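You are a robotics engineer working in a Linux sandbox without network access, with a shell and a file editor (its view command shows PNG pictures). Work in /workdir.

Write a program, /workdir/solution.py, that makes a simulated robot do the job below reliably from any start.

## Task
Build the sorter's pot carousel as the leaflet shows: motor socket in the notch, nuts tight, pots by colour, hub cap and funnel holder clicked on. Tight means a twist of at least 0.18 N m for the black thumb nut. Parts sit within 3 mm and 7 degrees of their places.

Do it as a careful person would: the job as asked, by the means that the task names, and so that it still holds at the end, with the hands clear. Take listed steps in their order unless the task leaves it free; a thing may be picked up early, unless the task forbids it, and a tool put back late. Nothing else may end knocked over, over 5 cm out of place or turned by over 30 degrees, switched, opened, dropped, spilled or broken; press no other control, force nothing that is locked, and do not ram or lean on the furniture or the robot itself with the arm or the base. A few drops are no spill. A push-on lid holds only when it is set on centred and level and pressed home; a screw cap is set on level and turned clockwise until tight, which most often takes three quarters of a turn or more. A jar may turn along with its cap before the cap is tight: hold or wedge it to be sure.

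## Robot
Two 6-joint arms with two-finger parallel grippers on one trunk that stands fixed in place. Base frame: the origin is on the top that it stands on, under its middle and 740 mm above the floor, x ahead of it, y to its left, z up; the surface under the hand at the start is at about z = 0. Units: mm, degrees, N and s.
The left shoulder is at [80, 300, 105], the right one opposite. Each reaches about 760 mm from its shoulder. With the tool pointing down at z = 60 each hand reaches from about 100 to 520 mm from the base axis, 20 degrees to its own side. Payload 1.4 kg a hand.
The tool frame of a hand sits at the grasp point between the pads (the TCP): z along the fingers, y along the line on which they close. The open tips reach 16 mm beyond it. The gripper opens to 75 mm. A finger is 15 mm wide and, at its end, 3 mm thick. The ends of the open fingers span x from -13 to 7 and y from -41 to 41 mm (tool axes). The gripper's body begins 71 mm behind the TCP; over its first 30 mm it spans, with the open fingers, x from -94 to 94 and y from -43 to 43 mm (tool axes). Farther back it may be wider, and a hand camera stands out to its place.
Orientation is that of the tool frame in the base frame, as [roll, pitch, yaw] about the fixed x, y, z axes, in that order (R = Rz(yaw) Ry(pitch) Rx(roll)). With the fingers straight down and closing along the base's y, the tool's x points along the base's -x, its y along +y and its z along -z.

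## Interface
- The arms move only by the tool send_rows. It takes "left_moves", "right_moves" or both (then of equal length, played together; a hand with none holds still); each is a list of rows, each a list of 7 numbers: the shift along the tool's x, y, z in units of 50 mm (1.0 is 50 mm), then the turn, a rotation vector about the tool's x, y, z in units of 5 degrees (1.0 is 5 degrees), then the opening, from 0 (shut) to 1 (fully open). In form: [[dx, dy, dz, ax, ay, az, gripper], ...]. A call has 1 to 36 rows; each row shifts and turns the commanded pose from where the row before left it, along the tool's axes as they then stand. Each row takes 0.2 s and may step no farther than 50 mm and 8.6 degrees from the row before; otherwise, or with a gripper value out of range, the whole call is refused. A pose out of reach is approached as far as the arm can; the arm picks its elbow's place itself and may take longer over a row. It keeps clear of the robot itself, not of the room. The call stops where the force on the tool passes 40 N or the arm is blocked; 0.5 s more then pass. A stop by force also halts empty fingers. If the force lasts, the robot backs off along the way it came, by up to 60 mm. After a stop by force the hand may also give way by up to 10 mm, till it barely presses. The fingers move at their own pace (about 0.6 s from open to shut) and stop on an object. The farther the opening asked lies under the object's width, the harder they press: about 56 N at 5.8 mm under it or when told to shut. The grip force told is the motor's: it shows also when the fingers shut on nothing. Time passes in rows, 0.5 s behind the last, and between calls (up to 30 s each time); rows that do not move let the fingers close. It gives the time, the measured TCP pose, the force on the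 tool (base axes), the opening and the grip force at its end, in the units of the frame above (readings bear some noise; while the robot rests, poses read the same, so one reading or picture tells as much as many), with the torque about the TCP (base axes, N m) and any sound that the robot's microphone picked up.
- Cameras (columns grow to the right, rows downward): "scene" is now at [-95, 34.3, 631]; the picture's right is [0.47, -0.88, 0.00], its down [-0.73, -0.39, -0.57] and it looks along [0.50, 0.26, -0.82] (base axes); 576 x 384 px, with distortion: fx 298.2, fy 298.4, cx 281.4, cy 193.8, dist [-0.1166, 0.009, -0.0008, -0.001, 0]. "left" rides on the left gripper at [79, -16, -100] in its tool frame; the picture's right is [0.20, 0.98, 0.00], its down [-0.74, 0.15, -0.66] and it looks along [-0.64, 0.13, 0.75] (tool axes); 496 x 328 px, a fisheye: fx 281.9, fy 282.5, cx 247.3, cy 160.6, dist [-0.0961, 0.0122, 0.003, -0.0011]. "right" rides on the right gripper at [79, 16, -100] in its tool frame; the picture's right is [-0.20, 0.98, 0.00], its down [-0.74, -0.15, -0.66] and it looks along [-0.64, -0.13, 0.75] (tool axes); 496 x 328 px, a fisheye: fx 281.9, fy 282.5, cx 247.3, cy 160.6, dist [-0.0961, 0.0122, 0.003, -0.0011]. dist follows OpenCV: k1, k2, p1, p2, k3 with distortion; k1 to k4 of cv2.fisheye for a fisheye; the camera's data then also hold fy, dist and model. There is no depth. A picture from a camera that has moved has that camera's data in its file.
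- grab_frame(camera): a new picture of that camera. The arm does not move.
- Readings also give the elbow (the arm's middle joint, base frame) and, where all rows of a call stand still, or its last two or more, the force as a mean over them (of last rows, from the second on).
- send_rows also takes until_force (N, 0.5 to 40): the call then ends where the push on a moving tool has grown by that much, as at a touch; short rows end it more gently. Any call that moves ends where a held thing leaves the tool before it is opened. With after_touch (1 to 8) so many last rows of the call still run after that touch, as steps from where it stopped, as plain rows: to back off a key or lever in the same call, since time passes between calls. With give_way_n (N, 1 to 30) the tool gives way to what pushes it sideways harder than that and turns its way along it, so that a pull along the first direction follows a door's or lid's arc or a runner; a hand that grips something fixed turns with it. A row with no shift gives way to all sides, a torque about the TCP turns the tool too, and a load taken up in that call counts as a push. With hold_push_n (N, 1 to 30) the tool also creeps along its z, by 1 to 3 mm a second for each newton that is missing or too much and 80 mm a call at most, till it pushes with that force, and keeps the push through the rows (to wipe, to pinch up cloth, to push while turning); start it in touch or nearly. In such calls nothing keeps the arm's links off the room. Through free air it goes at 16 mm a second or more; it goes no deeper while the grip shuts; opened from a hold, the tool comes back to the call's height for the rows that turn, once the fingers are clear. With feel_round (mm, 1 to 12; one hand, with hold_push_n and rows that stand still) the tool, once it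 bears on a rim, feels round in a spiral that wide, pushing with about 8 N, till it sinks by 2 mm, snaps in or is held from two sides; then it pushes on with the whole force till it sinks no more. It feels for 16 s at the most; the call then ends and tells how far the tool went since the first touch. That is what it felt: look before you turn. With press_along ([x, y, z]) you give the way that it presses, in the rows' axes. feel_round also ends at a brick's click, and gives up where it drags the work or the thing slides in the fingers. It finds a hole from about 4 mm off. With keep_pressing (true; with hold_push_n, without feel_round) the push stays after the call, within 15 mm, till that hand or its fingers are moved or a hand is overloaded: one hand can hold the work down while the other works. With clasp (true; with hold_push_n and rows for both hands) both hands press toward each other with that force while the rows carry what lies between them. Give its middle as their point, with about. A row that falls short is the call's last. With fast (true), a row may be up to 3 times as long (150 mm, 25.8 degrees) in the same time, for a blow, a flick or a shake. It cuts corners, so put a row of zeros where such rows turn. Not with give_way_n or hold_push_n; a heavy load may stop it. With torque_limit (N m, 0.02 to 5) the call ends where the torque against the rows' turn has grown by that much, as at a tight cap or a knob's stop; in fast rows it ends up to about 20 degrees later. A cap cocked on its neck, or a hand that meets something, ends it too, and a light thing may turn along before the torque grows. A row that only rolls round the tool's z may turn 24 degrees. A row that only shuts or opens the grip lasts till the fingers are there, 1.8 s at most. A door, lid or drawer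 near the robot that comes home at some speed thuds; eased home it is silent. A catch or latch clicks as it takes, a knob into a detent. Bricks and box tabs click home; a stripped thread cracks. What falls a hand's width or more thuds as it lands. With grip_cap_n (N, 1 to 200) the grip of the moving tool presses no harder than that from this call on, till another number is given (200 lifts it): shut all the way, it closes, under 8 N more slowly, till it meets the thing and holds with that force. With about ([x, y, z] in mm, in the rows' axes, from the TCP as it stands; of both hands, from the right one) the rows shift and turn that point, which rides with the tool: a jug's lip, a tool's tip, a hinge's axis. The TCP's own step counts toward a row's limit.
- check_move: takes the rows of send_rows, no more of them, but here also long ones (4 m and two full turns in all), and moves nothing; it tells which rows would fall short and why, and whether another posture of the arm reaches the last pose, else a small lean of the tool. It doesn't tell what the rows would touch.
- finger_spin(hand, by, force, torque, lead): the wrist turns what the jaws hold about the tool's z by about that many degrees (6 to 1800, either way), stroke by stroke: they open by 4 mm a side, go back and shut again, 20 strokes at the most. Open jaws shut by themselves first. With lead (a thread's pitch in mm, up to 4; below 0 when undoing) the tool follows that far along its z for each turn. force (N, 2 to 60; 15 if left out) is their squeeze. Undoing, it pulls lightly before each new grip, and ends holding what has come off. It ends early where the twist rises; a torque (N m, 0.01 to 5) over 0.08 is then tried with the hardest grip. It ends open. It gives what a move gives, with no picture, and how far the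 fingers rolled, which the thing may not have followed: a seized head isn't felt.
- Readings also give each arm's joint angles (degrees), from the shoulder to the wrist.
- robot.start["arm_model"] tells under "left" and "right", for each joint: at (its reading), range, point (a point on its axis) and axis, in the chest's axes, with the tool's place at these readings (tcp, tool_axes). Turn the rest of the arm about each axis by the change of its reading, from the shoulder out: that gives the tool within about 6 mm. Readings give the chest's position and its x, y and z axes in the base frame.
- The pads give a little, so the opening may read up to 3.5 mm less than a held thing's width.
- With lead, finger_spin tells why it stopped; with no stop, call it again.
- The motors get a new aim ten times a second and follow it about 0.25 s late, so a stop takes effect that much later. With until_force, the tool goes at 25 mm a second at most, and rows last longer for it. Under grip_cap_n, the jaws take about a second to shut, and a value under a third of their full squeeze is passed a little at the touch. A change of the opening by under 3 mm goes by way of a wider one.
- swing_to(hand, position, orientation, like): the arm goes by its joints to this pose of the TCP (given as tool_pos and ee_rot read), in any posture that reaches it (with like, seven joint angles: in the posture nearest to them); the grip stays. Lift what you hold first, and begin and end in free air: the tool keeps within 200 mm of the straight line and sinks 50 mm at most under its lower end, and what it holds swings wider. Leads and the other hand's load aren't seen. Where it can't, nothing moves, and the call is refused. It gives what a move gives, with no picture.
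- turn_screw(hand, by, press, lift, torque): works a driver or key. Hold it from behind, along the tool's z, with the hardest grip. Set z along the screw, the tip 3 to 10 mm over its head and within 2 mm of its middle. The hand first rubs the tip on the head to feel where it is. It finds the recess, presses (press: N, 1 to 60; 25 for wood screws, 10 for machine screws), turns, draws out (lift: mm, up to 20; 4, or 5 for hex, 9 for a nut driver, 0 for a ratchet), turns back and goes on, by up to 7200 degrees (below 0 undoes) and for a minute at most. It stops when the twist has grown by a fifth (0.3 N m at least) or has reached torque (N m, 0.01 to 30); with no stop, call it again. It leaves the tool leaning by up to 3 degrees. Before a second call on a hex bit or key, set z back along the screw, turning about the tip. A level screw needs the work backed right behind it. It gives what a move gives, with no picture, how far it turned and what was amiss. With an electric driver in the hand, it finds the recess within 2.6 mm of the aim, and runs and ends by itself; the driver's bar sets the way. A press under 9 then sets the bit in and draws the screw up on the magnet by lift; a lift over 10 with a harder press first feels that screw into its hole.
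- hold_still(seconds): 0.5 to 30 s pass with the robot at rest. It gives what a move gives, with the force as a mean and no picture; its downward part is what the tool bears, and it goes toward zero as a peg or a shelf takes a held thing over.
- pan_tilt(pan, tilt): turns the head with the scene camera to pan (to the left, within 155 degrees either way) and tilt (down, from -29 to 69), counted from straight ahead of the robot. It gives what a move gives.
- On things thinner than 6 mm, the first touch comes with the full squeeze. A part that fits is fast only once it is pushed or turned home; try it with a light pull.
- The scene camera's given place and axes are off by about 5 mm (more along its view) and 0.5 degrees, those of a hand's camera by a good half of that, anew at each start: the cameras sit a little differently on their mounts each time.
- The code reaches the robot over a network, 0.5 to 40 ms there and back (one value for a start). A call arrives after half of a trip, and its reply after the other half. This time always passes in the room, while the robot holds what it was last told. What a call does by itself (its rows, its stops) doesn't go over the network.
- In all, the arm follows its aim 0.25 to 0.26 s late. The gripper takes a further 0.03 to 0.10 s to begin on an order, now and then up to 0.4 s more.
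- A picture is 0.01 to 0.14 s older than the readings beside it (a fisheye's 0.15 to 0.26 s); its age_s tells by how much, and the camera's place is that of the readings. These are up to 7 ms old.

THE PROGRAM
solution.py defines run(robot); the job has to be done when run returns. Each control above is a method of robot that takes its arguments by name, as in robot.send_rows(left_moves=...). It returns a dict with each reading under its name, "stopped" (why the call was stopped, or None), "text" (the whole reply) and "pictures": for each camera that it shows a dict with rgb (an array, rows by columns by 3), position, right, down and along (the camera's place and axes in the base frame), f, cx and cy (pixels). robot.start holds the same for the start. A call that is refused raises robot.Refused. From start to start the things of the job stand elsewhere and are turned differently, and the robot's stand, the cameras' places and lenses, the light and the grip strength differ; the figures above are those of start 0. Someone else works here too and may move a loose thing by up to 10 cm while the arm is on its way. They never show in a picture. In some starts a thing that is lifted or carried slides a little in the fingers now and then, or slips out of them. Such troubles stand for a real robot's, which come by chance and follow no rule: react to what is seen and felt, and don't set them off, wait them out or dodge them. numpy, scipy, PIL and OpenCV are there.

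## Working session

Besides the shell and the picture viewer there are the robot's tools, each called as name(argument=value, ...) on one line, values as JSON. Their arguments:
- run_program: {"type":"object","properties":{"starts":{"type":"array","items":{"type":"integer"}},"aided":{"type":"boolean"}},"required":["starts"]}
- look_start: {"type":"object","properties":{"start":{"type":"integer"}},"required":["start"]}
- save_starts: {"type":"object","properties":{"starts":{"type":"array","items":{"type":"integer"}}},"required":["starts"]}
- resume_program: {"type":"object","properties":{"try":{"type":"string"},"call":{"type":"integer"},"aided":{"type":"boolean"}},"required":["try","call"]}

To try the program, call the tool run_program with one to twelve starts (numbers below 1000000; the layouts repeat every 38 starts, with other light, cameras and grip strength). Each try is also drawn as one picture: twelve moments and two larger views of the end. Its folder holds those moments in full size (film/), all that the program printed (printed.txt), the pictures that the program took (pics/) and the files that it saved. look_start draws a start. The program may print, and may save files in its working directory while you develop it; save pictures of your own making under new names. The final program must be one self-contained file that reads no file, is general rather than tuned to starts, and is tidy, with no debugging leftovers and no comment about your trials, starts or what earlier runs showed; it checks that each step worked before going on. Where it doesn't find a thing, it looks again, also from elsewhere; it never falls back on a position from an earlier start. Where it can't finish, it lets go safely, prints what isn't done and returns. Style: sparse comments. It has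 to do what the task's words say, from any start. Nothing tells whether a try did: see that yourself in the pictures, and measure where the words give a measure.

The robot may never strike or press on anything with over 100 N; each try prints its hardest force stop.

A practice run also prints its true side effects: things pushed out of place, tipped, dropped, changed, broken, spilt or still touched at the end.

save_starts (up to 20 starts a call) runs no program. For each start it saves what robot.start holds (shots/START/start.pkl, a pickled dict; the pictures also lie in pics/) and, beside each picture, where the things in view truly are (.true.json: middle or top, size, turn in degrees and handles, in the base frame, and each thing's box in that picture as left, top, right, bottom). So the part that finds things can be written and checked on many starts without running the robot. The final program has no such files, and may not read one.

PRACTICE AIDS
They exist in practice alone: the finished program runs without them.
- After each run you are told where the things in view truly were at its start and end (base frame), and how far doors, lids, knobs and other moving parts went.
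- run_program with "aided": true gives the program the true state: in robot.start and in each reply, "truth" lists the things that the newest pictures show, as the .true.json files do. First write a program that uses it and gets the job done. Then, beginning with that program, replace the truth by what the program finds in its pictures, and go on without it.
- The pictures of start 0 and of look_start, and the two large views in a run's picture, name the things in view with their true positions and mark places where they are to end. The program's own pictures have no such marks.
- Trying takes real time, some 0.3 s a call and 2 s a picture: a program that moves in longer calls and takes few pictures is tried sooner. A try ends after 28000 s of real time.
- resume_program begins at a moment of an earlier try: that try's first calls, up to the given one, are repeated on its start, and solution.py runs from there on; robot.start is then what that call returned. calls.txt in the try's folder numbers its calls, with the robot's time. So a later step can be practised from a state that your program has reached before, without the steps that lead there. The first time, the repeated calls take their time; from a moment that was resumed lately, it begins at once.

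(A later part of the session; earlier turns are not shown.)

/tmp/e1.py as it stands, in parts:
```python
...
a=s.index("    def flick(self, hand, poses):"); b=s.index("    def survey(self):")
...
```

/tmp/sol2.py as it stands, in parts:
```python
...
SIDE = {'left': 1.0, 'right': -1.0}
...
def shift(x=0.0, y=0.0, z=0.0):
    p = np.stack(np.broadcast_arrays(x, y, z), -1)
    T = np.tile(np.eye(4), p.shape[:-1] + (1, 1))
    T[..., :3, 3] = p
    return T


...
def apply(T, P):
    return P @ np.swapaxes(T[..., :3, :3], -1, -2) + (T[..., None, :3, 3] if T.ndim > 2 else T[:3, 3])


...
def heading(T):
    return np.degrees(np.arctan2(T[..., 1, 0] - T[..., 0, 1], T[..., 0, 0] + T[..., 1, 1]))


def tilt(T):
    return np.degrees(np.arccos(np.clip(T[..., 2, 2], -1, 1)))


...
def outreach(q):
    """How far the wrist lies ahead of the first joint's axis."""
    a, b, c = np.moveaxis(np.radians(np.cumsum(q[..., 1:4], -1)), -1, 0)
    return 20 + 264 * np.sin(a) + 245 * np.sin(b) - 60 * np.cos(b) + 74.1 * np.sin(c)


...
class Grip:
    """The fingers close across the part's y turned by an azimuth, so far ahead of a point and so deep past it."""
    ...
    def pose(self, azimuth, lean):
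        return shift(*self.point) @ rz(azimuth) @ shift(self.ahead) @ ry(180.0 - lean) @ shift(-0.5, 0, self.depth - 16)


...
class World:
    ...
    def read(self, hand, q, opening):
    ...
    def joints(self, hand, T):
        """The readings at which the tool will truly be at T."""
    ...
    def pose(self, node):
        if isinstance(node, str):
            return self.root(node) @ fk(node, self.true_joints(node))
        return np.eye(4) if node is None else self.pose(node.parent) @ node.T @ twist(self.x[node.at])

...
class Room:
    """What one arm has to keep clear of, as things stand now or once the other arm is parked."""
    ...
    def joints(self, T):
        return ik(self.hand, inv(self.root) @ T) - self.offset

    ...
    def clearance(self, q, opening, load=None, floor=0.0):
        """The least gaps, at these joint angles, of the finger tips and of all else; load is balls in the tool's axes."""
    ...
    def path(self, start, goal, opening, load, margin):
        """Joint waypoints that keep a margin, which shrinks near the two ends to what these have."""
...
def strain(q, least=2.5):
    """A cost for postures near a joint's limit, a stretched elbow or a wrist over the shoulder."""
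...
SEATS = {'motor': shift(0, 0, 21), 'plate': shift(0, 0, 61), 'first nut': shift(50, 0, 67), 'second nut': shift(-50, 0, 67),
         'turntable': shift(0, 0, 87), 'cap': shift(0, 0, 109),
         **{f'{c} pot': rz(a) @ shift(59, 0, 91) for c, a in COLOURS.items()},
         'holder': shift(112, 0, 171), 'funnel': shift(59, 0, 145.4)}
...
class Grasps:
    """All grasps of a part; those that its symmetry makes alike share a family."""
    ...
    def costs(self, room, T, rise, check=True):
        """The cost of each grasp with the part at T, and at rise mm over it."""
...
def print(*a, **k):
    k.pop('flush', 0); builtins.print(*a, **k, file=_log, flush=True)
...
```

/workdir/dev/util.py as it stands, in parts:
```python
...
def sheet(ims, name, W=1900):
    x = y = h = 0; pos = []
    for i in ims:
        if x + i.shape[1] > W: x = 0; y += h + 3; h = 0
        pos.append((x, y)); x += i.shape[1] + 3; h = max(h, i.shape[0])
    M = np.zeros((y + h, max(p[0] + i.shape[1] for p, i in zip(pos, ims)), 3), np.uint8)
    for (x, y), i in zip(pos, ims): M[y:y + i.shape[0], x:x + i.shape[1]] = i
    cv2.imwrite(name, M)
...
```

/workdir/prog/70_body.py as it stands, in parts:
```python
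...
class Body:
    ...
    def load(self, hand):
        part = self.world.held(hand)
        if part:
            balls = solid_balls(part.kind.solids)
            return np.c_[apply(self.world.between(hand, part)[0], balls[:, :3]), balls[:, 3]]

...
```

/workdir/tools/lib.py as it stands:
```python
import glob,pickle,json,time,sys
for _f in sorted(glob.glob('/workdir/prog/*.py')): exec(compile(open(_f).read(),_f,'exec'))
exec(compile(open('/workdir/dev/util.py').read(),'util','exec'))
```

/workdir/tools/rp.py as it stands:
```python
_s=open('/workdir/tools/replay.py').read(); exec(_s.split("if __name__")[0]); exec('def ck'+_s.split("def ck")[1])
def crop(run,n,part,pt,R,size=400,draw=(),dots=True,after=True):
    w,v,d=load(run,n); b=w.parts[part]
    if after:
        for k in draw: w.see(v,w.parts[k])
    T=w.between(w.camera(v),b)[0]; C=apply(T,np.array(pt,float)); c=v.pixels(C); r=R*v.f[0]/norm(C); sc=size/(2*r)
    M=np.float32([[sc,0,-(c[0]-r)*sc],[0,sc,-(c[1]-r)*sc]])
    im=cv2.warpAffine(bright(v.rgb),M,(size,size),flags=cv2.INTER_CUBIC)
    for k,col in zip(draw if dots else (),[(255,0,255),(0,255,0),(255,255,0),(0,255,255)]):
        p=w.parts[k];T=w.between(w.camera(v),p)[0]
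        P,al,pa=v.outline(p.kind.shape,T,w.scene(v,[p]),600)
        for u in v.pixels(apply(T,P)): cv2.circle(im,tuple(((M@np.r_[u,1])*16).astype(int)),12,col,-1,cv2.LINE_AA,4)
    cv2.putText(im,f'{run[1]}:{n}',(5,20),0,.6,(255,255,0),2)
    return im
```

View /workdir/runs/033_start136/film.png

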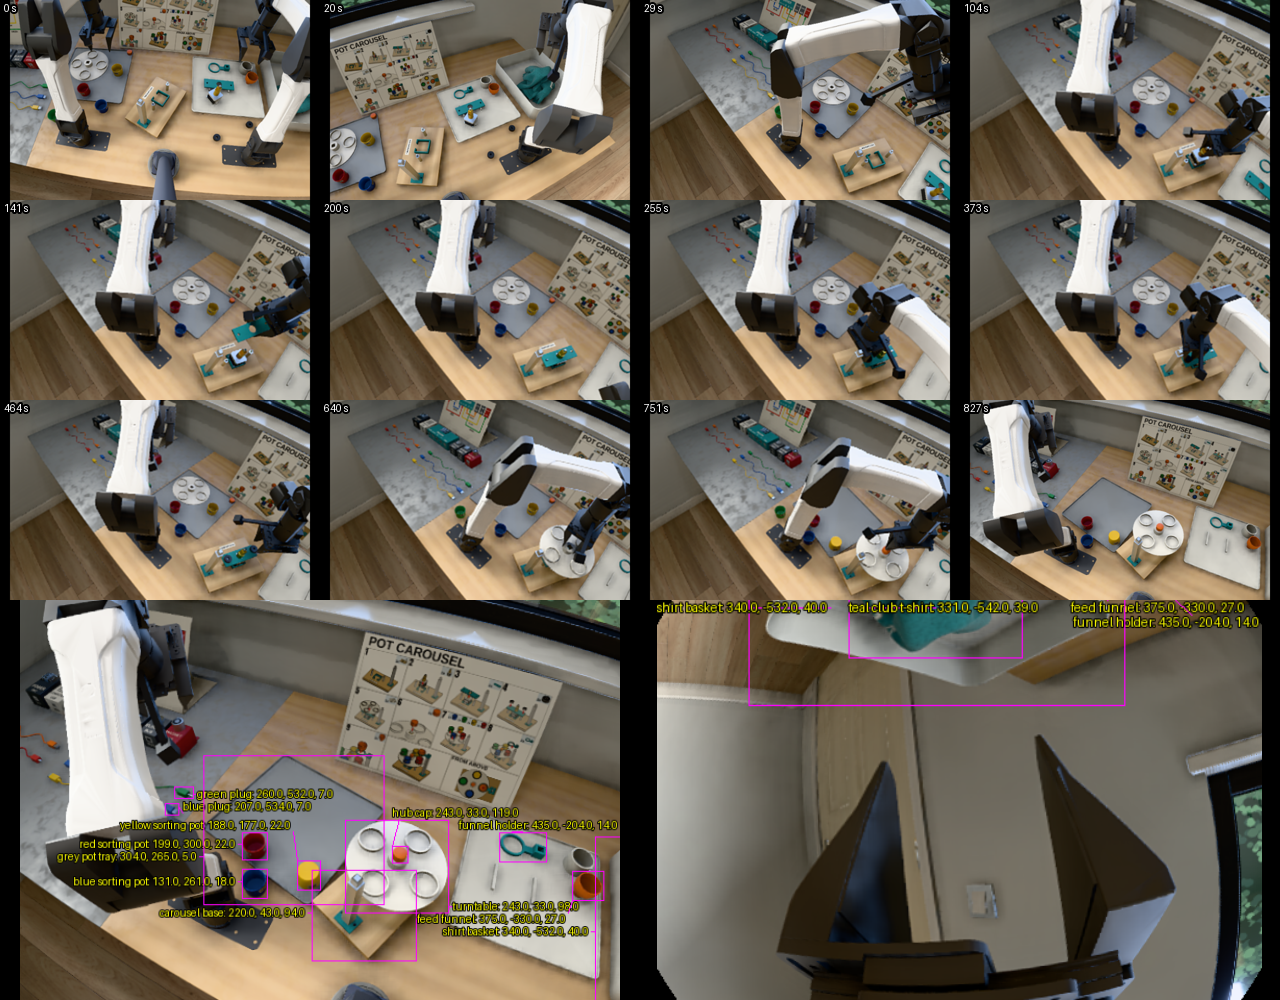

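```bash
cd /workdir && awk '/CK 269/,/CK 301/' runs/033_start136/log.txt | cut -c1-210 | head -40; cat > /tmp/tr.py <<'EOF'
import pickle,sys,glob,re,numpy as np
d=sys.argv[1]; names=sys.argv[2].split(',')
last={}
for n in sorted(int(re.findall(r'v(\d+)',f)[0]) for f in glob.glob(f'/workdir/runs/{d}/v*.pkl')):
    T=pickle.load(open(f'/workdir/runs/{d}/v{n}.pkl','rb'))['truth'] or []
    for t in T:
        if any(x in t['name'] for x in names) and 'centre' in t:
            c=np.array(t['centre'],float); k=t['name']
            if k not in last or np.abs(c-last[k][0]).max()>3 or abs((t.get('tilt') or 0)-last[k][1])>3:
                print(n,'(last seen',last.get(k,[0,0,None])[2],')',k,c.round(),t.get('yaw',t.get('turn')),t.get('tilt')); last[k]=[c,t.get('tilt') or 0,n]
            last[k][2]=n
EOF
python3 /tmp/tr.py 033_start136 tray,pot
```

```text
CK 269 turntable  t=596 cpu=71 real=1139
[269] leg turntable left False
  look 273 l TURNTA 0.95, cap 0.97
  settle miss [-2.   1.8 -1.5] [-0.3 -0.   0.4 -0.1  0.2  0.1]
  look 275 l TURNTA 0.94, cap 0.94
  settle miss [ 1.8 -0.1  1.9] [ 0.1 -0.1 -0.4  0.2  0.1  0.1]
  look 279 l TURNTA 0.95
[279] round 2.85
  look 283 l TURNTA 0.94
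[283] round 0.83
[284] gripped 32.9 34
  look 286 l TURNTA 0.93, cap 0.97
  look 288 l BASE 1.00, TURNTA 0.92, MOTOR 0.00
  settle miss [ 1.5 -2.1 -2. ] [ 0.   0.3  0.  -0.6 -0.  -0.2]
  look 290 l BASE 0.84, TURNTA 0.90, MOTOR 0.00
  look 295 l BASE 0.97, TURNTA 0.92, MOTOR 0.00, bluepo 0.88
[295] gate 20 [0 0] [-0.57  0.87 13.18  0.81  1.15  0.19]
[297] press 5.0 [-0.17  1.08  0.48] None
  look 301 l BASE 0.93, TURNTA 0.96, bluepo 0.86
[301] released 0.96 [-0.43  0.82  0.18 -0.38  0.05  0.07]
CK 301 cap  t=658 cpu=74 real=1215
1 (last seen None ) red sorting pot [250. 345.  22.] -90.0 0
1 (last seen None ) yellow sorting pot [360. 230.  22.] -90.0 0
1 (last seen None ) green sorting pot [126. 426.  18.] -135.0 0
1 (last seen None ) blue sorting pot [187. 254.  18.] 122.0 0
1 (last seen None ) grey pot tray [352. 330.   5.] -90.0 0
1 (last seen None ) white motor tray [ 350. -233.   20.] -90.0 0
312 (last seen 309 ) yellow sorting pot [358. 230.  30.] -90.0 2
312 (last seen 309 ) grey pot tray [351. 330.  11.] -90.0 2
314 (last seen 312 ) red sorting pot [199. 300.  22.] -101.0 0
314 (last seen 312 ) yellow sorting pot [188. 177.  22.] -105.0 180
314 (last seen 312 ) blue sorting pot [131. 261.  18.] 109.0 0
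314 (last seen 312 ) grey pot tray [304. 265.   5.] -102.0 0
```

```bash
cd /workdir && python3 /tmp/tr.py 033_start116 'grey,yellow s,red s'; awk '/CK 430/,0' runs/033_start116/log.txt | cut -c1-210 | head -60
```

```text
1 (last seen None ) red sorting pot [234. 621.  22.] 69.0 0
1 (last seen None ) yellow sorting pot [385. 519.  22.] -49.0 0
1 (last seen None ) grey pot tray [350. 633.   5.] -90.0 0
370 (last seen 367 ) yellow sorting pot [381. 519.  31.] -50.0 3
370 (last seen 367 ) grey pot tray [348. 633.  12.] -90.0 3
372 (last seen 370 ) red sorting pot [308. 640.  34.] 50.0 5
372 (last seen 370 ) yellow sorting pot [400. 502.  41.] -70.0 5
372 (last seen 370 ) grey pot tray [416. 598.  16.] -114.0 5
CK 430 green pot  t=920 cpu=77 real=2056
[430] leg green pot left False
  look 432 l GREENP 0.59
  find green pot left [ 63. 573.  18.] yaw 0 tilt 0
  look 434 l GREENP 0.00
  find green pot left [ 64. 573.  18.] yaw 0 tilt 0
  look 436 l GREENP 0.00
[436] round 1.14
[437] gripped 44.2 43
  look 439 l GREENP 0.00
[439] slid?
  look 441 l BASE 0.00, TURNTA 0.95, GREENP 0.68, bluepo 0.74
  look 443 l BASE 0.00, TURNTA 0.78, GREENP 0.69, bluepo 0.65, cap 0.96
  look 448 l BASE 0.00, TURNTA 0.74, GREENP 0.73, bluepo 0.69, cap 0.98
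[448] gate 8.7 [0 0] [-1.13  0.27  3.8  -0.97  0.14 -0.52]
  look 451 l BASE 0.00, turnta 0.81, GREENP 0.74, bluepo 0.77, cap 0.97
[451] released 0.74 [-0.3  -0.82  1.28  0.6  -2.15 -1.25]
CK 451 yellow pot  t=961 cpu=80 real=2108
[451] leg yellow pot left False
  look 453 l turnta 0.63, YELLOW 0.00
  find yellow pot left [398. 513.  22.] yaw 0 tilt 0
  settle miss [-0.3 -0.1  2.2] [-0.  -0.4  0.1 -0.  -0.1 -0. ]
  look 455 l YELLOW 0.00
  find yellow pot left False
[455] TROUBLE the yellow pot is not where it was
  look 457 l 
  find yellow pot left False
  find yellow pot scene False
  find yellow pot scene [329. 372.  18.] yaw 0 tilt 0
[464] TROUBLE no grasp brings the yellow pot to its place
[464] TROUBLE no grasp brings the yellow pot to its place
  look 467 r base 0.82, turnta 0.68, plate 0.76, motor 0.74, YELLOW 0.00, firstn 0.65
  find yellow pot right False
[467] TROUBLE the yellow pot is not where it was
  look 469 r base 0.84, turnta 0.81, plate 0.84, motor 0.68, bluepo 0.73
  find yellow pot right False
  find yellow pot scene [332. 371.  18.] yaw 0 tilt 0
  look 480 r base 0.86, turnta 0.79, plate 0.80, motor 0.70, YELLOW 0.00
  find yellow pot right False
[480] TROUBLE the yellow pot is not where it was
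  look 482 r base 0.85, turnta 0.82, motor 0.74, greenp 0.60, bluepo 0.76
  find yellow pot right False
  find yellow pot scene [330. 374.  18.] yaw 0 tilt 0
[490] TROUBLE no grasp brings the yellow pot to its place
[490] TROUBLE no grasp brings the yellow pot to its place
[490] TROUBLE no grasp brings the yellow pot to its place
Stopped: the yellow pot could not be mounted (no grasp brings the yellow pot to its place).
Not done: yellow pot, red pot, holder, funnel.
FINAL moto [1,1,0] t0 y0; plat [1,0,0] t0 y0; turn [1,1,0] t0 y0; red  [8,-255,-76] t5; yell [-30,-179,-68] t5; gree [2,1,0] t0; blue [0,1,2] t6; funn [-251,367,-146] t0; cap [1,1,0] t0; hold [-157,323,-168] t0
```

```bash
cd /workdir && export OMP_NUM_THREADS=1 OPENBLAS_NUM_THREADS=1; cat tools/replay.py | head -50; awk '/CK 353/,/CK 402/' runs/033_start116/log.txt | cut -c1-160 | head -22; cat > /tmp/a.py <<'EOF'
exec(open('/workdir/tools/rp.py').read())
ims=[crop((33,136),n,'cap',(0,0,5),45,400,['cap'],dots=False) for n in (303,305,309,312)]+[crop((33,116),n,'cap',(0,0,5),45,400,['cap'],dots=False) for n in (355,357,367,370) if os.path.exists(f'/workdir/runs/033_start116/v{n}.pkl')]
sheet(ims,4)
EOF
python3 /tmp/a.py; grep -n "def sheet" -A6 dev/util.py
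```

```text
exec(open('/workdir/tools/lib.py').read())
src=open('/workdir/dev/hooks.py').read();exec(src[src.index('def dump'):src.index('def checkpoint')])
def folder(run): return glob.glob(f'/workdir/runs/{run[0]:03d}_start{run[1]}' if isinstance(run,tuple) else f'/workdir/runs/{run:03d}_*')[0]
def load(run,n):
    d=pickle.load(open(f'{folder(run)}/v{n}.pkl','rb'));w=undump(World(),d['state'])
    return w,w.view(d['camera'],d['data']),d
def diag(w,v,p,stray=np.zeros(6),sc=4):
    T,B=w.between(w.camera(v),p);R=np.kron(np.eye(2),p.T[:3,:3])
    others=w.scene(v,[p])
    f=v.refine(p.kind.shape,T,B@w.P@B.T+R.T@np.diag(np.square(stray))@R+.02*np.eye(6),others)
    if f is None: print(p.name,'not in view');return np.zeros((9,9,3),np.uint8)
    P,al,pa=v.outline(p.kind.shape,f.T,others);uv,n,J=v.traces(f.T,P,al);d,s,keyed=v.match(uv,n,pa,.8)
    hit=ramp(np.abs(d),1.8,.8)*ramp(s,.08,.3)
    print(p.name,f'score {f.score:.2f} surprise {f.surprise:.1f} n {f.count}',untwist(inv(T)@f.T),{PAINTS[a]+'/'+PAINTS[b]:(int(m.sum()),round(float(hit[m].mean()),2)) for a,b in {tuple(sorted(x)) for x in pa} for m in [(np.sort(pa,1)==(a,b)).all(1)]})
    lo=np.maximum(uv.min(0)-12,0).astype(int);hi=(uv.max(0)+12).astype(int);sc=min(sc*2,max(2,int(800/max(hi-lo))))
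    im=cv2.resize(bright(v.rgb)[lo[1]:hi[1],lo[0]:hi[0]],None,fx=sc,fy=sc,interpolation=cv2.INTER_CUBIC)
    for u,h in zip(uv,hit): cv2.circle(im,tuple((((u-lo+.5)*sc-.5)*16).astype(int)),20,(0,int(255*h),int(255*(1-h))),-1,cv2.LINE_AA,4)
    return im
if __name__=='__main__' and len(sys.argv)>3:
    ims=[]
    for n in sys.argv[2].split(','):
        w,v,d=load(int(sys.argv[1]),int(n))
        ims+=[diag(w,v,w.parts[k],eval(sys.argv[4]) if len(sys.argv)>4 else np.zeros(6)) for k in sys.argv[3].split(',')]
    sheet(ims,'view/a.png',1700)
def ck(run,n): return undump(World(),pickle.load(open(f'{folder(run)}/ck{n}.pkl','rb')))
def views(run,ns,name='view/a.png',sc=.62):
    sheet([cv2.resize(cv2.imread(f'{folder(run)}/o{n:03d}.jpg'),None,fx=sc,fy=sc,interpolation=cv2.INTER_AREA) for n in ns],name)
def strip(items,name='view/a.png',sc=.47):
    import re
    ims=[]
    for r,ns in items:
        have=sorted(int(re.findall(r'o(\d+)\.jpg',f)[-1]) for f in glob.glob(folder(r)+'/o*.jpg'))
        for n in ns:
            n=min(have,key=lambda k:abs(k-n));i=cv2.resize(cv2.imread(f'{folder(r)}/o{n:03d}.jpg'),None,fx=sc,fy=sc,interpolation=cv2.INTER_AREA)
            cv2.putText(i,f'{r[1]}:{n}',(3,i.shape[0]-6),0,.6,(0,0,0),4);cv2.putText(i,f'{r[1]}:{n}',(3,i.shape[0]-6),0,.6,(0,255,255),1);ims.append(i)
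    sheet(ims,name)
CK 353 cap  t=769 cpu=67 real=1824
[353] leg cap left False
  look 355 l turnta 0.89, yellow 0.89, CAP 0.78
  settle miss [-0.3 -0.8  2.8] [ 0.1 -0.4  0.1  0.2  0.  -0.1]
  look 357 l turnta 0.86, yellow 0.92, CAP 0.88
  look 361 l base 0.63, turnta 1.00, yellow 0.91, CAP 0.98
[361] round 1.81
  settle miss [2.2 0.9 1.2] [ 0.   0.5 -1.2  0.5  0.   0. ]
  look 365 l base 0.70, turnta 0.96, yellow 0.90, CAP 0.97
[365] round 2.94
  look 367 l base 0.65, turnta 0.99, yellow 0.89, CAP 0.96
[367] round 0.94
[368] gripped 25.7 24
  look 370 l base 0.75, turnta 0.96, CAP 0.88
  look 372 l BASE 0.00, TURNTA 0.93, CAP 0.00
[372] slid?
  look 374 l BASE 0.90, TURNTA 0.92, CAP 0.00
[374] slid?
  look 379 l BASE 0.00, TURNTA 0.86, CAP 0.00
[379] slid?
[379] gate 9 [0 0] [-0.45 -0.33  7.22 -0.85  0.2   0.23]
  look 384 l BASE 0.00, TURNTA 0.84, CAP 0.00
33:def sheet(ims, name, W=1900):
34-    x = y = h = 0; pos = []
35-    for i in ims:
36-        if x + i.shape[1] > W: x = 0; y += h + 3; h = 0
37-        pos.append((x, y)); x += i.shape[1] + 3; h = max(h, i.shape[0])
38-    M = np.zeros((y + h, max(p[0] + i.shape[1] for p, i in zip(pos, ims)), 3), np.uint8)
39-    for (x, y), i in zip(pos, ims): M[y:y + i.shape[0], x:x + i.shape[1]] = iTraceback (most recent call last):
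  File "/tmp/a.py", line 3, in <module>
    sheet(ims,4)
    ~~~~~^^^^^^^
  File "util", line 40, in sheet
cv2.error: OpenCV(4.12.0) :-1: error: (-5:Bad argument) in function 'imwrite'
> Overload resolution failed:
>  - Expected 'filename' to be a str or path-like object
>  - Expected 'filename' to be a str or path-like object
```

```bash
cd /workdir && export OMP_NUM_THREADS=1 OPENBLAS_NUM_THREADS=1; sed -i "s/sheet(ims,4)/sheet(ims,'view\/a.png',1620)/" /tmp/a.py && python3 /tmp/a.py && echo ok
```

```text
ok
```

View /workdir/view/a.png

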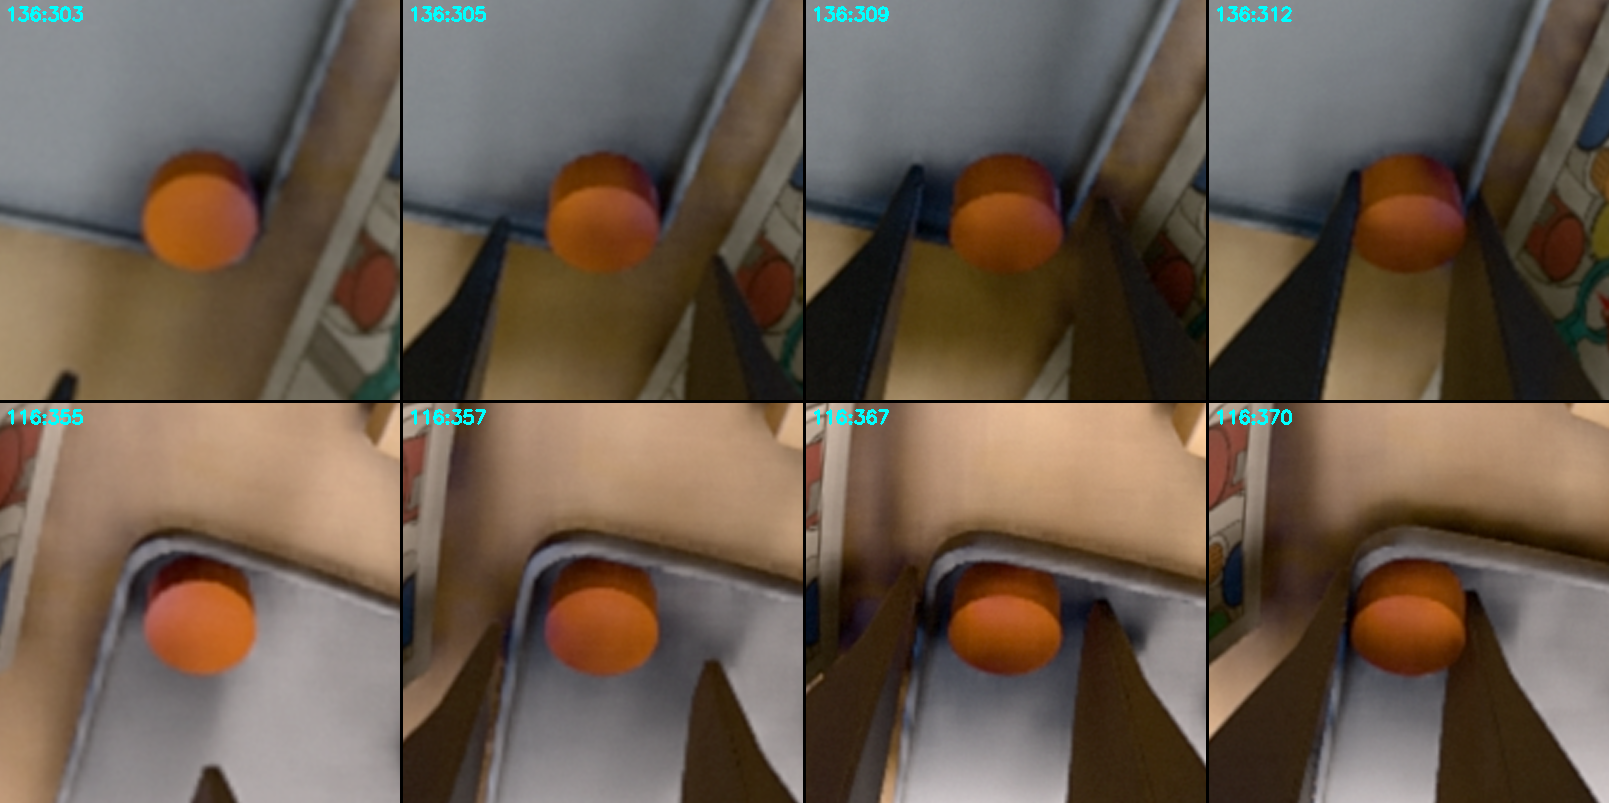

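```bash
cd /workdir && sed -n 85,239p prog/20_shapes.py
```

```text
        c = self.middle - eye
        near = np.flatnonzero(c @ c - np.maximum(rays @ c, 0) ** 2 < self.radius ** 2 if norm(c) > self.radius
                              else np.ones(len(rays)))
        if len(near):
            front = np.flatnonzero(self.facing(eye))
            V, d = self.faces[front] - eye, rays[near].astype(np.float32)
            W = np.cross(V, np.roll(V, -1, 1)).astype(np.float32)
            i, j = np.nonzero((d @ W[:, 0].T <= 0) & (d @ W[:, 1].T <= 0) & (d @ W[:, 2].T <= 0) & (d @ W[:, 3].T <= 0))
            N = self.normal[front[j]]
            t = (self.level[front[j]] - N @ eye) / np.minimum((rays[near[i]] * N).sum(1), -1e-9)
            order = np.argsort(-t)
            dist[near[i[order]]], face[near[i[order]]] = t[order], front[j[order]]
        return dist, face


def joined(shapes):
    return Shape([(apply(T, quads), paint) for shape, T in shapes for quads, paint in shape.skins])


def finger_shape(side):
    rows = [(-72, 3, -85, 3, 27, 27), (-38.1, 6.75, -54.5, 2.75, 18, 16), (-11.15, 6.65, -29.7, 0.98, 6.95, 6),
            (3.67, 6.73, -16.2, 0.11, 4.3, 3), (15.9, 5.95, -4.74, 0.09, 2.79, 1.5)]
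    L = np.array([[(f, i, z), (f, o, z), (b, ob, z), (b, i, z)] for z, f, b, i, o, ob in rows])
    L = np.array([[L[0].mean(0)] * 4, *L, [L[-1].mean(0)] * 4]) * (1, side, 1)
    return Shape([skin(L[:, ::side], 'dark')])


FINGERS = {side: finger_shape(side) for side in (-1, 1)}
PALM = Shape([block(-90, 4, -66, 66, -105, -61, 'dark')])
BRACKET = Shape([block(0, 100, -36, 36, -130, -88, 'dark'), block(-85, 0, -42, 42, -165, -105, 'dark')])
LIMBS = [Shape([skin([rounded(k * hx, k * hy, k * 14, z, 2) + (x, 0, 0)
                      for k, (z, x, hx, hy) in zip([0, *[1] * len(rows), 0], [rows[0], *rows, rows[-1]])], 'dark')]) for rows in (
    [(-15, 0, 34, 34), (30, 15, 38, 38), (68, 20, 25, 38)], [(0, 0, 30, 34), (110, 0, 25, 26), (250, 0, 30, 34)],
    [(-36, 0, 22, 38), (0, -15, 48, 42), (50, -45, 46, 40), (110, -60, 28, 32), (270, -60, 30, 32)],
    [(-34, 0, 34, 40), (100, 0, 34, 40)], [(-34, 0, 58, 36), (45, 0, 58, 36)])]
FOOT = Shape([block(-39, 39, -103, 103, 0, 5, 'dark'), rod(36, 5, 50, 'dark', n=12)])
MAST = Shape([rod(62, 0, 40, 'dark', -20, n=12)])


class Grip:
    """The fingers close across the part's y turned by an azimuth, so far ahead of a point and so deep past it."""

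    def __init__(self, point, width, depth, azimuths=range(0, 360, 15), leans=range(-24, 49, 6), ahead=0, cost=0.0):
        self.point, self.width, self.depth, self.ahead = np.array(point, float), width, depth, ahead
        self.azimuths, self.leans, self.cost = list(azimuths), list(leans), cost + (ahead / 25) ** 2

    def pose(self, azimuth, lean):
        return shift(*self.point) @ rz(azimuth) @ shift(self.ahead) @ ry(180.0 - lean) @ shift(-0.5, 0, self.depth - 16)


class Kind:
    """What a part looks like and how it is held; turns is the number of yaws that look alike, 0 if round."""

    def __init__(self, skins, solids, paint=None, grips=(), turns=1, mass=0.02, rough=False):
        self.shape, self.solids, self.paint = Shape(skins), np.array(solids, float), paint
        self.grips, self.turns, self.mass, self.rough = grips, turns, mass, rough


def base_kind():
    skins = [block(-40, 90, -25, 25, 0, 5, 'plain'), block(-85, 135, -70, 70, 5, 20.8, 'plain'),
             block(-32, 32, -63, -49, 20.8, 21, 'plain'),
             block(-25.4, 25.4, 22, 25.4, 20.8, 34.2, 'teal'), block(95.6, 128.4, -19.5, 19.5, 20.8, 25, 'teal'),
             block(103.1, 120.9, -8.9, 8.9, 25, 171, 'plain'), block(106.1, 117.9, -5.9, 5.9, 171, 186.3, 'plain')]
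    solids = [box(-85, 135, -70, 70, 0, 21), box(-26, 26, -26, 26, 21, 35), box(95, 129, -20, 20, 21, 25),
              box(103, 121, -9, 9, 21, 171), box(106, 118, -6, 6, 171, 187)]
    for s in (-1, 1):
        skins += [block(*sorted((22 * s, 25.4 * s)), -25.4, 22, 20.8, 34.2, 'teal'),
                  block(*sorted((10.2 * s, 22 * s)), -25.4, -22, 20.8, 34.2, 'teal'),
                  lathe([(0, 20.8), (6, 20.8), (6, 61), (2.8, 61), (2.8, 73.4), (0, 73.4)], 'plain', 50 * s, n=16)]
        solids += [drum(6, 21, 61, 50 * s), drum(3, 61, 74, 50 * s)]
    return Kind(skins, solids, 'teal')


def motor_kind():
    body = [rounded(21, 21, 3.2, z, 2) * (k, k, 1) for k, z in ((0, 0), (1, 0), (1, 9.1), (1, 30.6), (1, 40), (0, 40))]
    skins = [skin(body, ['plain', 'plain', 'dark', 'plain', 'plain']), rod(10.25, 40.1, 65.9, 'brass'),
             block(-6.9, 6.9, -6.9, 6.9, 65.9, 85.9, 'brass'), rod(3.5, 85.9, 97, 'plain', n=16),
             block(-7.8, 7.8, -27.9, -21, 0, 8.7, 'plain'), block(-14.2, 14.2, -21.2, -21, 11.9, 27.9, 'plain')]
    solids = [box(-21, 21, -21, 21, 0, 40), box(-8, 8, -28, -21, 0, 9), drum(10, 40, 86), drum(3.5, 86, 97)]
    return Kind(skins, solids, 'brass', [Grip((0, 0, 56), 20.5, 9)], mass=0.3)


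def plate_kind():
    skins = [skin([ring(r, 0, x, n=24), square(half, 20.9, 0, x, n=24), square(half, 20.9, 6, x, n=24),
                   ring(r, 6, x, n=24), ring(r, 0, x, n=24)], 'teal')
             for x, half, r in ((0, 38, 11.9), (-50, 12, 3.7), (50, 12, 3.7))]
    grips = [Grip((0, 0, 3), 42, depth, (0, 180), ahead=x, cost=cost)
             for depth, cost in ((5.5, 0), (1.8, 0.5), (0.2, 2)) for x in (0, -14, 14, -28, 28)]
    return Kind(skins, [box(-62, 62, -21, 21, 0, 6)], 'teal', grips, 2, 0.035)


def turntable_kind():
    hole = [square(7.1, 7.1, z, n=64) for z in (0, 22)]
    outside = [ring(r, z, n=64) for r, z in ((88.1, 0), (88.1, 4), (17, 4), (17, 22))]
    seats = [(59, 0), (0, 59), (-59, 0), (0, -59)]
    skins = [skin([hole[0], *outside, hole[1], hole[0]], 'plain')] + [tube(21.6, 24.3, 4, 11.2, 'plain', *p) for p in seats]
    solids = [drum(88, 0, 4), drum(17, 4, 22)] + [drum(24.5, 4, 11, *p) for p in seats]
    return Kind(skins, solids, None, [Grip((0, 0, 15), 34, 7)], 4, 0.12)


def holder_kind():
    socket = skin([square(k, k, z) for k, z in ((6.2, 0), (11, 0), (11, 20), (6.2, 20), (6.2, 0))], 'teal')
    skins = [tube(21.8, 26.8, 0, 6.4, 'teal', -53), block(-29, -11, -8, 8, 0, 6.4, 'teal'), socket]
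    solids = [drum(27, 0, 6.5, -53), box(-29, -11, -8, 8, 0, 6.5), box(-11, 11, -11, 11, 0, 20)]
    grips = [Grip((0, 0, 11.5), 22, 7, (0, 180)), Grip((0, 0, 14.5), 22, 5, (90, 270)),
             Grip((-53, 0, 3.2), 53.6, -0.5, [a + b for a in (0, 180) for b in range(-45, 46, 15)], cost=7)]
    return Kind(skins, solids, 'teal', grips)


def funnel_kind():
    profile = [(7, 0), (9, 0), (9, 5.8), (21, 22), (21, 31.8), (24, 31.8), (24, 46), (22, 46), (19.2, 22), (7, 5.8), (7, 0)]
    solids = [drum(10, 0, 8), drum(16, 8, 16), drum(21, 16, 32), drum(24, 32, 46)]
    grips = [Grip((0, 0, 39.5), 48, 5.5, leans=[*range(-108, -24, 12), *range(-24, 48, 6), *range(48, 120, 12)]),
             Grip((0, 0, 38), 48, 3, leans=[*range(-156, -119, 12), *range(120, 157, 12)])]
    return Kind([lathe(profile, 'orange')], solids, 'orange', grips, 0)


def pot_kind(colour):
    return Kind([lathe([(0, 0), (19.8, 0), (22.4, 36), (20.2, 36), (0, 16)], colour)], [drum(20.5, 0, 12), drum(22, 12, 36)],
                colour, [Grip((0, 0, 29), 43, 9)], 0)


def nut_kind():
    profile = [(3.4, 0), (6.9, 0), (6.9, 4), (12.7, 4), (12.7, 14), (3.4, 14), (3.4, 0)]
    grips = [Grip((0, 0, 9.5), 25.5, 4.5, leans=range(-18, 19, 6)),
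             Grip((0, 0, 9.5), 25.5, 4.5, leans=(-24, 24, 30, 36, 42), cost=2.5), Grip((0, 0, 11), 25.5, 2.5, cost=5)]
    return Kind([lathe(profile, 'black', n=24)], [drum(7, 0, 4), drum(13, 4, 14)], 'black', grips, 0)


def cap_kind():
    profile = [(0, 0), (8.2, 0), (8.2, 3.3), (11.8, 3.3), (11.8, 16), (0, 16)]
    return Kind([lathe(profile, 'orange')], [drum(8.5, 0, 4), drum(12, 4, 16)], 'orange', [Grip((0, 0, 10), 24, 5.5)], 0)


def tray_kind(turns, skins=(), solids=()):
    loops = [rounded(140 - k, 145 - k, 12 - k, z) for k, z in ((0, 0), (0, 10), (2.5, 10), (2.5, 4))]
    walls = [box(-140, 140, *sorted((141 * s, 145 * s)), 0, 10) for s in (-1, 1)]
    walls += [box(*sorted((136 * s, 140 * s)), -145, 145, 0, 10) for s in (-1, 1)]
    return Kind([skin([loops[0] * (0, 0, 1), *loops, loops[-1] * (0, 0, 1)], 'plain'), *skins],
                [box(-140, 140, -145, 145, 0, 4), *walls, *solids], turns=turns, rough=True)


COLOURS = {'blue': 270, 'green': 180, 'yellow': 90, 'red': 0}
KINDS = {
    'base': base_kind(), 'motor': motor_kind(), 'plate': plate_kind(), 'turntable': turntable_kind(),
    'holder': holder_kind(), 'funnel': funnel_kind(), 'first nut': nut_kind(), 'second nut': nut_kind(),
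    'cap': cap_kind(),
    **{f'{colour} pot': pot_kind(colour) for colour in COLOURS},
    'grey tray': tray_kind(2),
    'white tray': tray_kind(1, [tube(21, 24, 4, 40, 'plain', 88, -88)],
                            [drum(25, 4, 40, 88, -88), box(-38, 22, -4, 4, 4, 12), box(-38, 22, 66, 74, 4, 12)]),
    'basket': Kind([skin([rounded(170 * k, 130 * k, 25 * k, z) for k, z in ((0, 0), (0.93, 0), (1, 80), (0, 80))], 'plain')],
                   [box(-170, 170, -130, 130, 0, 80, 20), box(-140, 140, -100, 100, 80, 125, 40)], turns=2, rough=True),
    'leaflet': Kind([block(0, 2, -210, 210, 0, 297, 'plain')], [box(0, 40, -210, 210, 0, 297)], rough=True),
}
```

```bash
cd /workdir && for s in 144 150; do awk '/CK [0-9]* holder/,0' runs/033_start$s/log.txt | cut -c1-170 | grep -v "settle miss" | head -48 | grep -v "^  look" ; echo; done
```

```text
CK 536 holder  t=1148 cpu=92 real=2116
[536] leg holder left False
[544] round 2.29
[548] round 1.18
[549] gripped 51.1 53.6
[560] gate 15.3 [0 0] [ 0.17  0.09  7.12  2.88 -4.29  0.16]
[562] press 5.0 [-0.69 -0.04  4.93] None
[566] released 0.92 [-0.02  0.04  5.35 -0.79 -0.55 -0.03]
[566] TROUBLE no hand can press the holder home
[566] TROUBLE no hand can press the holder home
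[566] TROUBLE no hand can press the holder home
[566] TROUBLE no hand can press the holder home
[566] TROUBLE no hand can press the holder home
Stopped: the holder could not be mounted (no hand can press the holder home).
Not done: holder, funnel.
FINAL moto [0,-1,0] t0 y0; plat [0,0,0] t0 y1; turn [0,0,0] t0 y1; red  [0,0,0] t0; yell [-1,0,0] t0; gree [1,-1,0] t0; blue [1,-1,0] t0; funn [-403,264,-146] t180; seco 

CK 483 holder  t=1044 cpu=94 real=1919
[483] leg holder left True
[491] round 3.23
[493] round 1.1
[494] gripped 21.0 22
[503] leg holder left False
[512] round 1.27
[513] gripped 52.6 53.6
[524] gate 15.3 [0 0] [-0.35 -0.13  8.34  2.68 -4.   -0.12]
[526] press 5.0 [ 0.39 -0.64  3.81] None
[530] released 0.91 [-0.36 -0.18  4.94  0.52 -0.86 -0.04]
[530] TROUBLE no hand can press the holder home
[530] TROUBLE no hand can press the holder home
[530] TROUBLE no hand can press the holder home
[530] TROUBLE no hand can press the holder home
[530] TROUBLE no hand can press the holder home
Stopped: the holder could not be mounted (no hand can press the holder home).
Not done: holder, funnel.
FINAL moto [-1,1,0] t0 y0; plat [0,-1,0] t0 y0; turn [-1,0,0] t0 y-1; red  [-1,0,0] t0; yell [-1,0,0] t0; gree [-1,2,0] t0; blue [-2,0,0] t0; funn [-334,411,-146] t0; fir
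```

```bash
cd /workdir && export OMP_NUM_THREADS=1 OPENBLAS_NUM_THREADS=1; cat > /tmp/a.py <<'EOF'
exec(open('/workdir/tools/rp.py').read())
for run,n in (((33,144),566),((33,150),530)):
    w,v,d=load(run,n); part=w.parts['holder']; T=w.pose(w.parts['base'])@SEATS['holder']@shift(0,0,5); print(T[:3,3].round(),heading(T).round())
    for hand in SIDE:
        room=Room(w,hand,[part],parked=True)
        g=Grip((0,0,20),13,-2,range(0,360,15),leans=range(-72,85,6)); G=Grasps(part,[g]); tool=T@G.pose
        q=room.joints(tool); ok=np.isfinite(strain(q)); c=G.costs(room,T,5)
        az=np.repeat(g.azimuths,len(g.leans))
        print(hand,ok.sum(),np.isfinite(c).sum())
        for k in np.argsort(c)[:8]:
            if np.isfinite(c[k]): print('  ',az[k],G.lean[k],c[k].round(1),q[k].round(),outreach(q[k]).round(),np.round(room.clearance(q[k],29)).ravel())
        for k in np.flatnonzero(ok&(az%90==0))[:8]: print('  ax',az[k],G.lean[k],c[k].round(1),q[k].round(),outreach(q[k]).round(),np.round(room.clearance(q[k],29)).ravel())
EOF
python3 /tmp/a.py
```

```text
[194. 348. 175.] 167.0
left 12 2
   210 30.0 2.6 [-26. -44. 112.  80.  84.  -6.] 78.0 [11. 27.]
   225 30.0 2.7 [-16. -44. 111.  80.  96.  16.] 79.0 [12. 27.]
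right 25 9
   285 78.0 4.2 [74. 34. 77. -8. 72. -3.] 490.0 [ 8. 19.]
   285 72.0 4.2 [74. 36. 67.  5. 73. -5.] 499.0 [ 9. 16.]
   270 78.0 4.2 [ 79.  32.  79. -10.  92.   1.] 484.0 [10. 15.]
   300 72.0 4.7 [ 70.  42.  56.  13.  55. -12.] 518.0 [ 8. 21.]
   300 78.0 4.8 [70. 39. 67. -2. 53. -8.] 510.0 [ 8. 20.]
   300 66.0 6.0 [ 71.  49.  39.  31.  57. -16.] 527.0 [ 9. 15.]
   315 78.0 6.8 [ 66.  50.  47.  13.  36. -16.] 543.0 [ 9. 17.]
   270 72.0 7.5 [79. 35. 69.  4. 92.  1.] 493.0 [10.  5.]
  ax 270 60.0 inf [79. 47. 37. 35. 92.  2.] 517.0 [ 10. -21.]
  ax 270 66.0 inf [79. 39. 57. 18. 92.  1.] 505.0 [10. -8.]
  ax 270 72.0 7.5 [79. 35. 69.  4. 92.  1.] 493.0 [10.  5.]
  ax 270 78.0 4.2 [ 79.  32.  79. -10.  92.   1.] 484.0 [10. 15.]
  ax 270 84.0 inf [ 79.  32.  86. -22.  92.   1.] 477.0 [ 9. 14.]
[152. 403. 176.] -179.0
left 11 3
   225 30.0 2.4 [-49. -43. 112.  81.  89.  -0.] 85.0 [12. 27.]
   240 36.0 4.0 [-34. -47. 115.  79. 106.  24.] 70.0 [11. 26.]
   225 36.0 4.2 [-50. -49. 115.  77.  88.  -1.] 67.0 [12. 27.]
right 8 0
  ax 270 78.0 inf [79. 51. 48.  5. 79. -0.] 547.0 [ 10. -17.]
  ax 270 84.0 inf [79. 47. 59. -9. 79.  1.] 540.0 [ 9. -4.]
```

```bash
cd /workdir && awk '/CK [0-9]* first nut/,/CK [0-9]* second/' runs/033_start116/log.txt | cut -c1-170 | head -34; echo; awk '/CK [0-9]* first nut/,/CK [0-9]* second/' runs/033_start137/log.txt | cut -c1-170 | head -42; grep -n "def lie" -B22 -A28 prog/45_find.py
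```

```text
CK 97 first nut  t=205 cpu=38 real=828
[97] leg first nut left False
  look 99 l FIRSTN 0.77, second 0.83
  look 101 l FIRSTN 0.53, second 0.78
  find first nut left [231. -58.  11.] yaw 0 tilt 4
  settle miss [-1.3  0.9  3.3] [ 0.  -0.5  0.   0.5 -0.2 -0.1]
  look 105 l FIRSTN 0.00
[105] round 3.61
  settle miss [-1.1  0.6  2.7] [-0.  -0.4  0.   0.3 -0.3 -0.3]
  look 109 l FIRSTN 0.00
[109] round 2.93
  settle miss [-1.5 -0.   2.7] [ 0.  -0.4  0.   0.3 -0.3  0.3]
  look 113 l FIRSTN 0.00
[113] round 3.13
[114] gripped 0.0 25.5
[115] TROUBLE the fingers missed the first nut
[117] leg first nut left False
  look 119 l FIRSTN 0.97
  settle miss [  3.2   0.4 -17.2] [-0.   2.3  0.6 -1.8  1.   0.2]
  look 121 l FIRSTN 0.89
  settle miss [ 1.1 -0.9 -1.7] [-0.   0.1  0.3 -0.7  0.  -0.1]
  look 125 l FIRSTN 0.64
[125] round 2.45
  look 129 l FIRSTN 0.64
[129] round 1.7
[130] gripped 24.1 25.5
  look 132 l FIRSTN 0.75
  look 135 l BASE 0.85, plate 0.88, motor 0.77, FIRSTN 0.82, yellow 0.80
  settle miss [-2.5 -0.9 -1.2] [ 0.   0.1  0.2  0.4 -0.  -0.1]
  look 137 l BASE 0.79, plate 0.88, motor 0.76, FIRSTN 0.93, yellow 0.76
  look 140 l BASE 0.87, plate 0.87, motor 0.72, FIRSTN 0.72, yellow 0.81
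[140] gate 6.5 [0. 1.] [0.68 0.83 5.65] [0. 0.]
  look 145 l BASE 0.89, plate 0.85, motor 0.82, FIRSTN 0.67, yellow 0.91
[145] gate 6.5 [ 0.02 -1.16] [-1.81 -3.81  6.14] [ 0.02 -0.16]

CK 112 first nut  t=264 cpu=52 real=1456
[112] leg first nut left False
  look 115 l second 0.95, FIRSTN 0.86
  look 117 l second 0.98, FIRSTN 0.77
  look 119 l second 0.91, FIRSTN 0.74
[119] round 1.12
[120] gripped 28.5 25.5
[121] TROUBLE the fingers missed the first nut
[123] leg first nut left False
  look 125 l FIRSTN 0.87
  look 127 l second 0.87, FIRSTN 0.74
  look 130 l second 0.94, FIRSTN 0.69
[130] round 0.95
[131] gripped 28.8 25.5
[132] TROUBLE the fingers missed the first nut
  look 137 r FIRSTN 0.82, second 0.86
[137] leg first nut left False
  look 140 l FIRSTN 0.87, second 0.89
  look 142 l FIRSTN 0.87
  look 144 l FIRSTN 0.66
[144] round 1.29
[145] gripped 24.8 25.5
  look 147 l FIRSTN 0.84
  look 149 l BASE 0.78, plate 0.90, motor 0.75, FIRSTN 0.91
  look 151 l BASE 0.76, plate 0.88, motor 0.75, FIRSTN 0.92
  look 156 l BASE 0.82, plate 0.86, motor 0.77, FIRSTN 0.90, yellow 0.90
[156] gate 6.5 [0. 1.] [1.12 0.43 5.05] [0. 0.]
  look 161 l BASE 0.82, plate 0.87, motor 0.79, FIRSTN 0.81, yellow 0.87
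[161] gate 6.5 [ 0.67 -0.86] [1.14 0.4  5.02] [0.67 0.14]
[162] started 2
  look 165 l BASE 0.66, plate 0.94, motor 0.66, FIRSTN 0.94, cap 1.00
[165] released 0.94 [  0.57   0.03  -0.02  -0.     0.69 -10.34]
[165] stroke left 37.5 37.5
  look 167 l BASE 0.82, plate 0.93, motor 0.79, bluepo 0.74, FIRSTN 0.98
  look 169 l BASE 0.82, plate 0.83, motor 0.75, FIRSTN 0.93
  look 173 l base 0.78, plate 0.83, motor 0.74, FIRSTN 0.96, yellow 0.74
[173] round 0.94
  look 175 l BASE 0.79, plate 0.81, motor 0.72, FIRSTN 0.96, yellow 0.79
[175] whirled 150.0 5.59 5.31 [289.57 395.41 -97.87] [ 2.88  0.07 -1.6   0.17  0.35  0.4 ]
  look 177 l BASE 0.80, plate 0.80, motor 0.71, FIRSTN 0.97, yellow 0.78
[177] whirled 150.0 5.31 4.94 [289.85 395.3  -97.68] [ 2.91  0.58 -0.3   0.1   0.26  0.33]
  look 179 l BASE 0.78, plate 0.84, motor 0.73, FIRSTN 0.96, yellow 0.78
167-                at = apply(T, anchor)
168-                floor = floor_at(world, on_level(eye, seed - eye, at[2] + 6), part)[0]
169-                score, share, ray = patch.match(shape, shift(*on_level(eye, seed - eye, at[2] + floor) - at) @ T, Patch.MORE)
170-                floor = floor_at(world, on_level(eye, ray, at[2] + 6), part)[0]
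171-                matches.append((score * ramp(share, 0.1, 0.6), shift(*on_level(eye, ray, at[2] + floor) - at) @ T))
172-            found += sorted(matches, key=lambda f: -f[0])[:5]
173-    checked = []
174-    for first, T in distinct(sorted(found, key=lambda f: -f[0])[:60])[:12]:
175-        score, share = np.array([Patch(world, view, scene, paint, apply(T, anchor), reach).match(shape, T, 5)[:2]
176-                                 for view, scene in zip(views, scenes)]).T
177-        checked.append(((first * 0.5 + score @ share ** 2) / (0.55 + share @ share), T))
178-    return sorted(checked, key=lambda f: -f[0])
179-
180-
181-def distinct(found):
182-    kept = []
183-    for score, T in found:
184-        if all(norm(untwist(inv(other) @ T)) > 11 for _, other in kept):
185-            kept.append((score, T))
186-    return kept
187-
188-
189:def lie(world, part, T):
190-    """The likely pose of a part found at T, and its doubts: it lies flat, but may lean away from a tray's rim."""
191-    middle = apply(T, part.kind.shape.middle)
192-    floor, away = floor_at(world, middle, part)
193-    lean, rise = np.full(2, 5 if part.name == 'funnel' else 0.3), 6 if part.name == 'leaflet' else 0.7
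194-    if sort_of(part) == 'nut' and norm(away) < 18:
195-        axis = np.cross((0, 0, 1), unit(away))
196-        lean, rise = 2 + np.abs(axis[:2]) * (5 if floor else 11), 1.3
197-        T = resting(part.kind.shape, twist(np.r_[middle, axis * (4 if floor else 16)]) @ shift(*-middle) @ T, floor)
198-    elif part.kind.grips and norm(away) < part.kind.shape.radius + 5:
199-        lean, rise = lean + 2.5, 2
200-    return T, np.array([9, 9, rise, *lean, 3 if part.kind.rough else 9])
201-
202-
203-def find(world, views, part, near=None, barred=(), least=1.28):
204-    """Looks for a part all over the views, or near a point, and enters it in the estimate. Tells whether it is there."""
205-    def allowed(P):
206-        ok = (P[..., 0] > -40) & (P[..., 0] < 660) & (np.hypot(P[..., 0] - 60, np.abs(P[..., 1]) - 300) < 680)
207-        if near is not None:
208-            ok &= norm(P[..., :2] - near[:2], axis=-1) < 170
209-        for p, radius in barred:
210-            ok &= norm(P[..., :2] - p[:2], axis=-1) > radius
211-        return ok
212-
213-    family = world.family(part)
214-    shape = joined([(p.kind.shape, np.eye(4) if p is part else world.between(part, p)[0]) for p in family])
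215-    if part.kind.paint:
216-        found = distinct([f for f in find_by_paint(world, views, part, shape, allowed) if f[0] > 0.5])[:5]
217-    else:
```

```bash
cd /workdir && export OMP_NUM_THREADS=1 OPENBLAS_NUM_THREADS=1; cat > /tmp/a.py <<'EOF'
exec(open('/workdir/tools/rp.py').read())
ims=[]
for run,ns in (((33,116),(99,101,105,113)),((33,137),(117,119,130,144))):
    for n in ns:
        ims.append(crop(run,n,'first nut',(0,0,7),40,400,['first nut'],after=False))
        w,v,d=load(run,n); t=[x for x in d['truth'] if 'nut' in x['name']]; T=w.pose(w.parts['first nut'])
        print(run,n,'est',apply(T,np.array([0,0,7.])).round(1),tilt(T).round(),'tcp',w.pose('left')[:3,3].round(),[(x['centre'],x['tilt']) for x in t], 'tray',w.pose(w.parts['white tray'])[:2,3].round(),heading(w.pose(w.parts['white tray'])).round(1))
sheet(ims,'view/a.png',1620)
EOF
python3 /tmp/a.py
```

```text
(33, 116) 99 est [239.8 -50.7  10.6] 0.0 tcp [230. -54.  99.] [([266.0, 88.0, 11.0], 0), ([236.0, -48.0, 11.0], 0)] tray [354.  65.] -0.3
(33, 116) 101 est [239.7 -50.6  10.7] 0.0 tcp [235. -54.  47.] [([266.0, 88.0, 11.0], 0), ([236.0, -48.0, 11.0], 0)] tray [354.  65.] -0.3
(33, 116) 105 est [230.8 -57.9  11.5] 4.0 tcp [229. -58.  29.] [([266.0, 88.0, 11.0], 0), ([236.0, -48.0, 11.0], 0)] tray [354.  65.] -0.3
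(33, 116) 113 est [230.8 -57.9  11.5] 4.0 tcp [229. -59.  28.] [([266.0, 88.0, 11.0], 0), ([236.0, -48.0, 11.0], 0)] tray [354.  65.] -0.3
(33, 137) 117 est [228.3  -6.6  11.1] 2.0 tcp [228.  -2.  46.] [([255.0, 51.0, 11.0], 0), ([226.0, -9.0, 11.0], 0)] tray [353.  71.] 0.4
(33, 137) 119 est [228.4  -6.7  11.1] 2.0 tcp [228.  -5.  25.] [([255.0, 51.0, 11.0], 0), ([226.0, -9.0, 11.0], 0)] tray [353.  71.] 0.4
(33, 137) 130 est [228.5  -6.8  11. ] 2.0 tcp [230.  -5.  24.] [([256.0, 51.0, 11.0], 0), ([227.0, -8.0, 11.0], 0)] tray [353.  71.] 0.4
(33, 137) 144 est [228.2  -5.9  11.3] 2.0 tcp [227.  -7.  25.] [([257.0, 51.0, 11.0], 0), ([228.0, -7.0, 11.0], 0)] tray [352.  71.] 0.5
```

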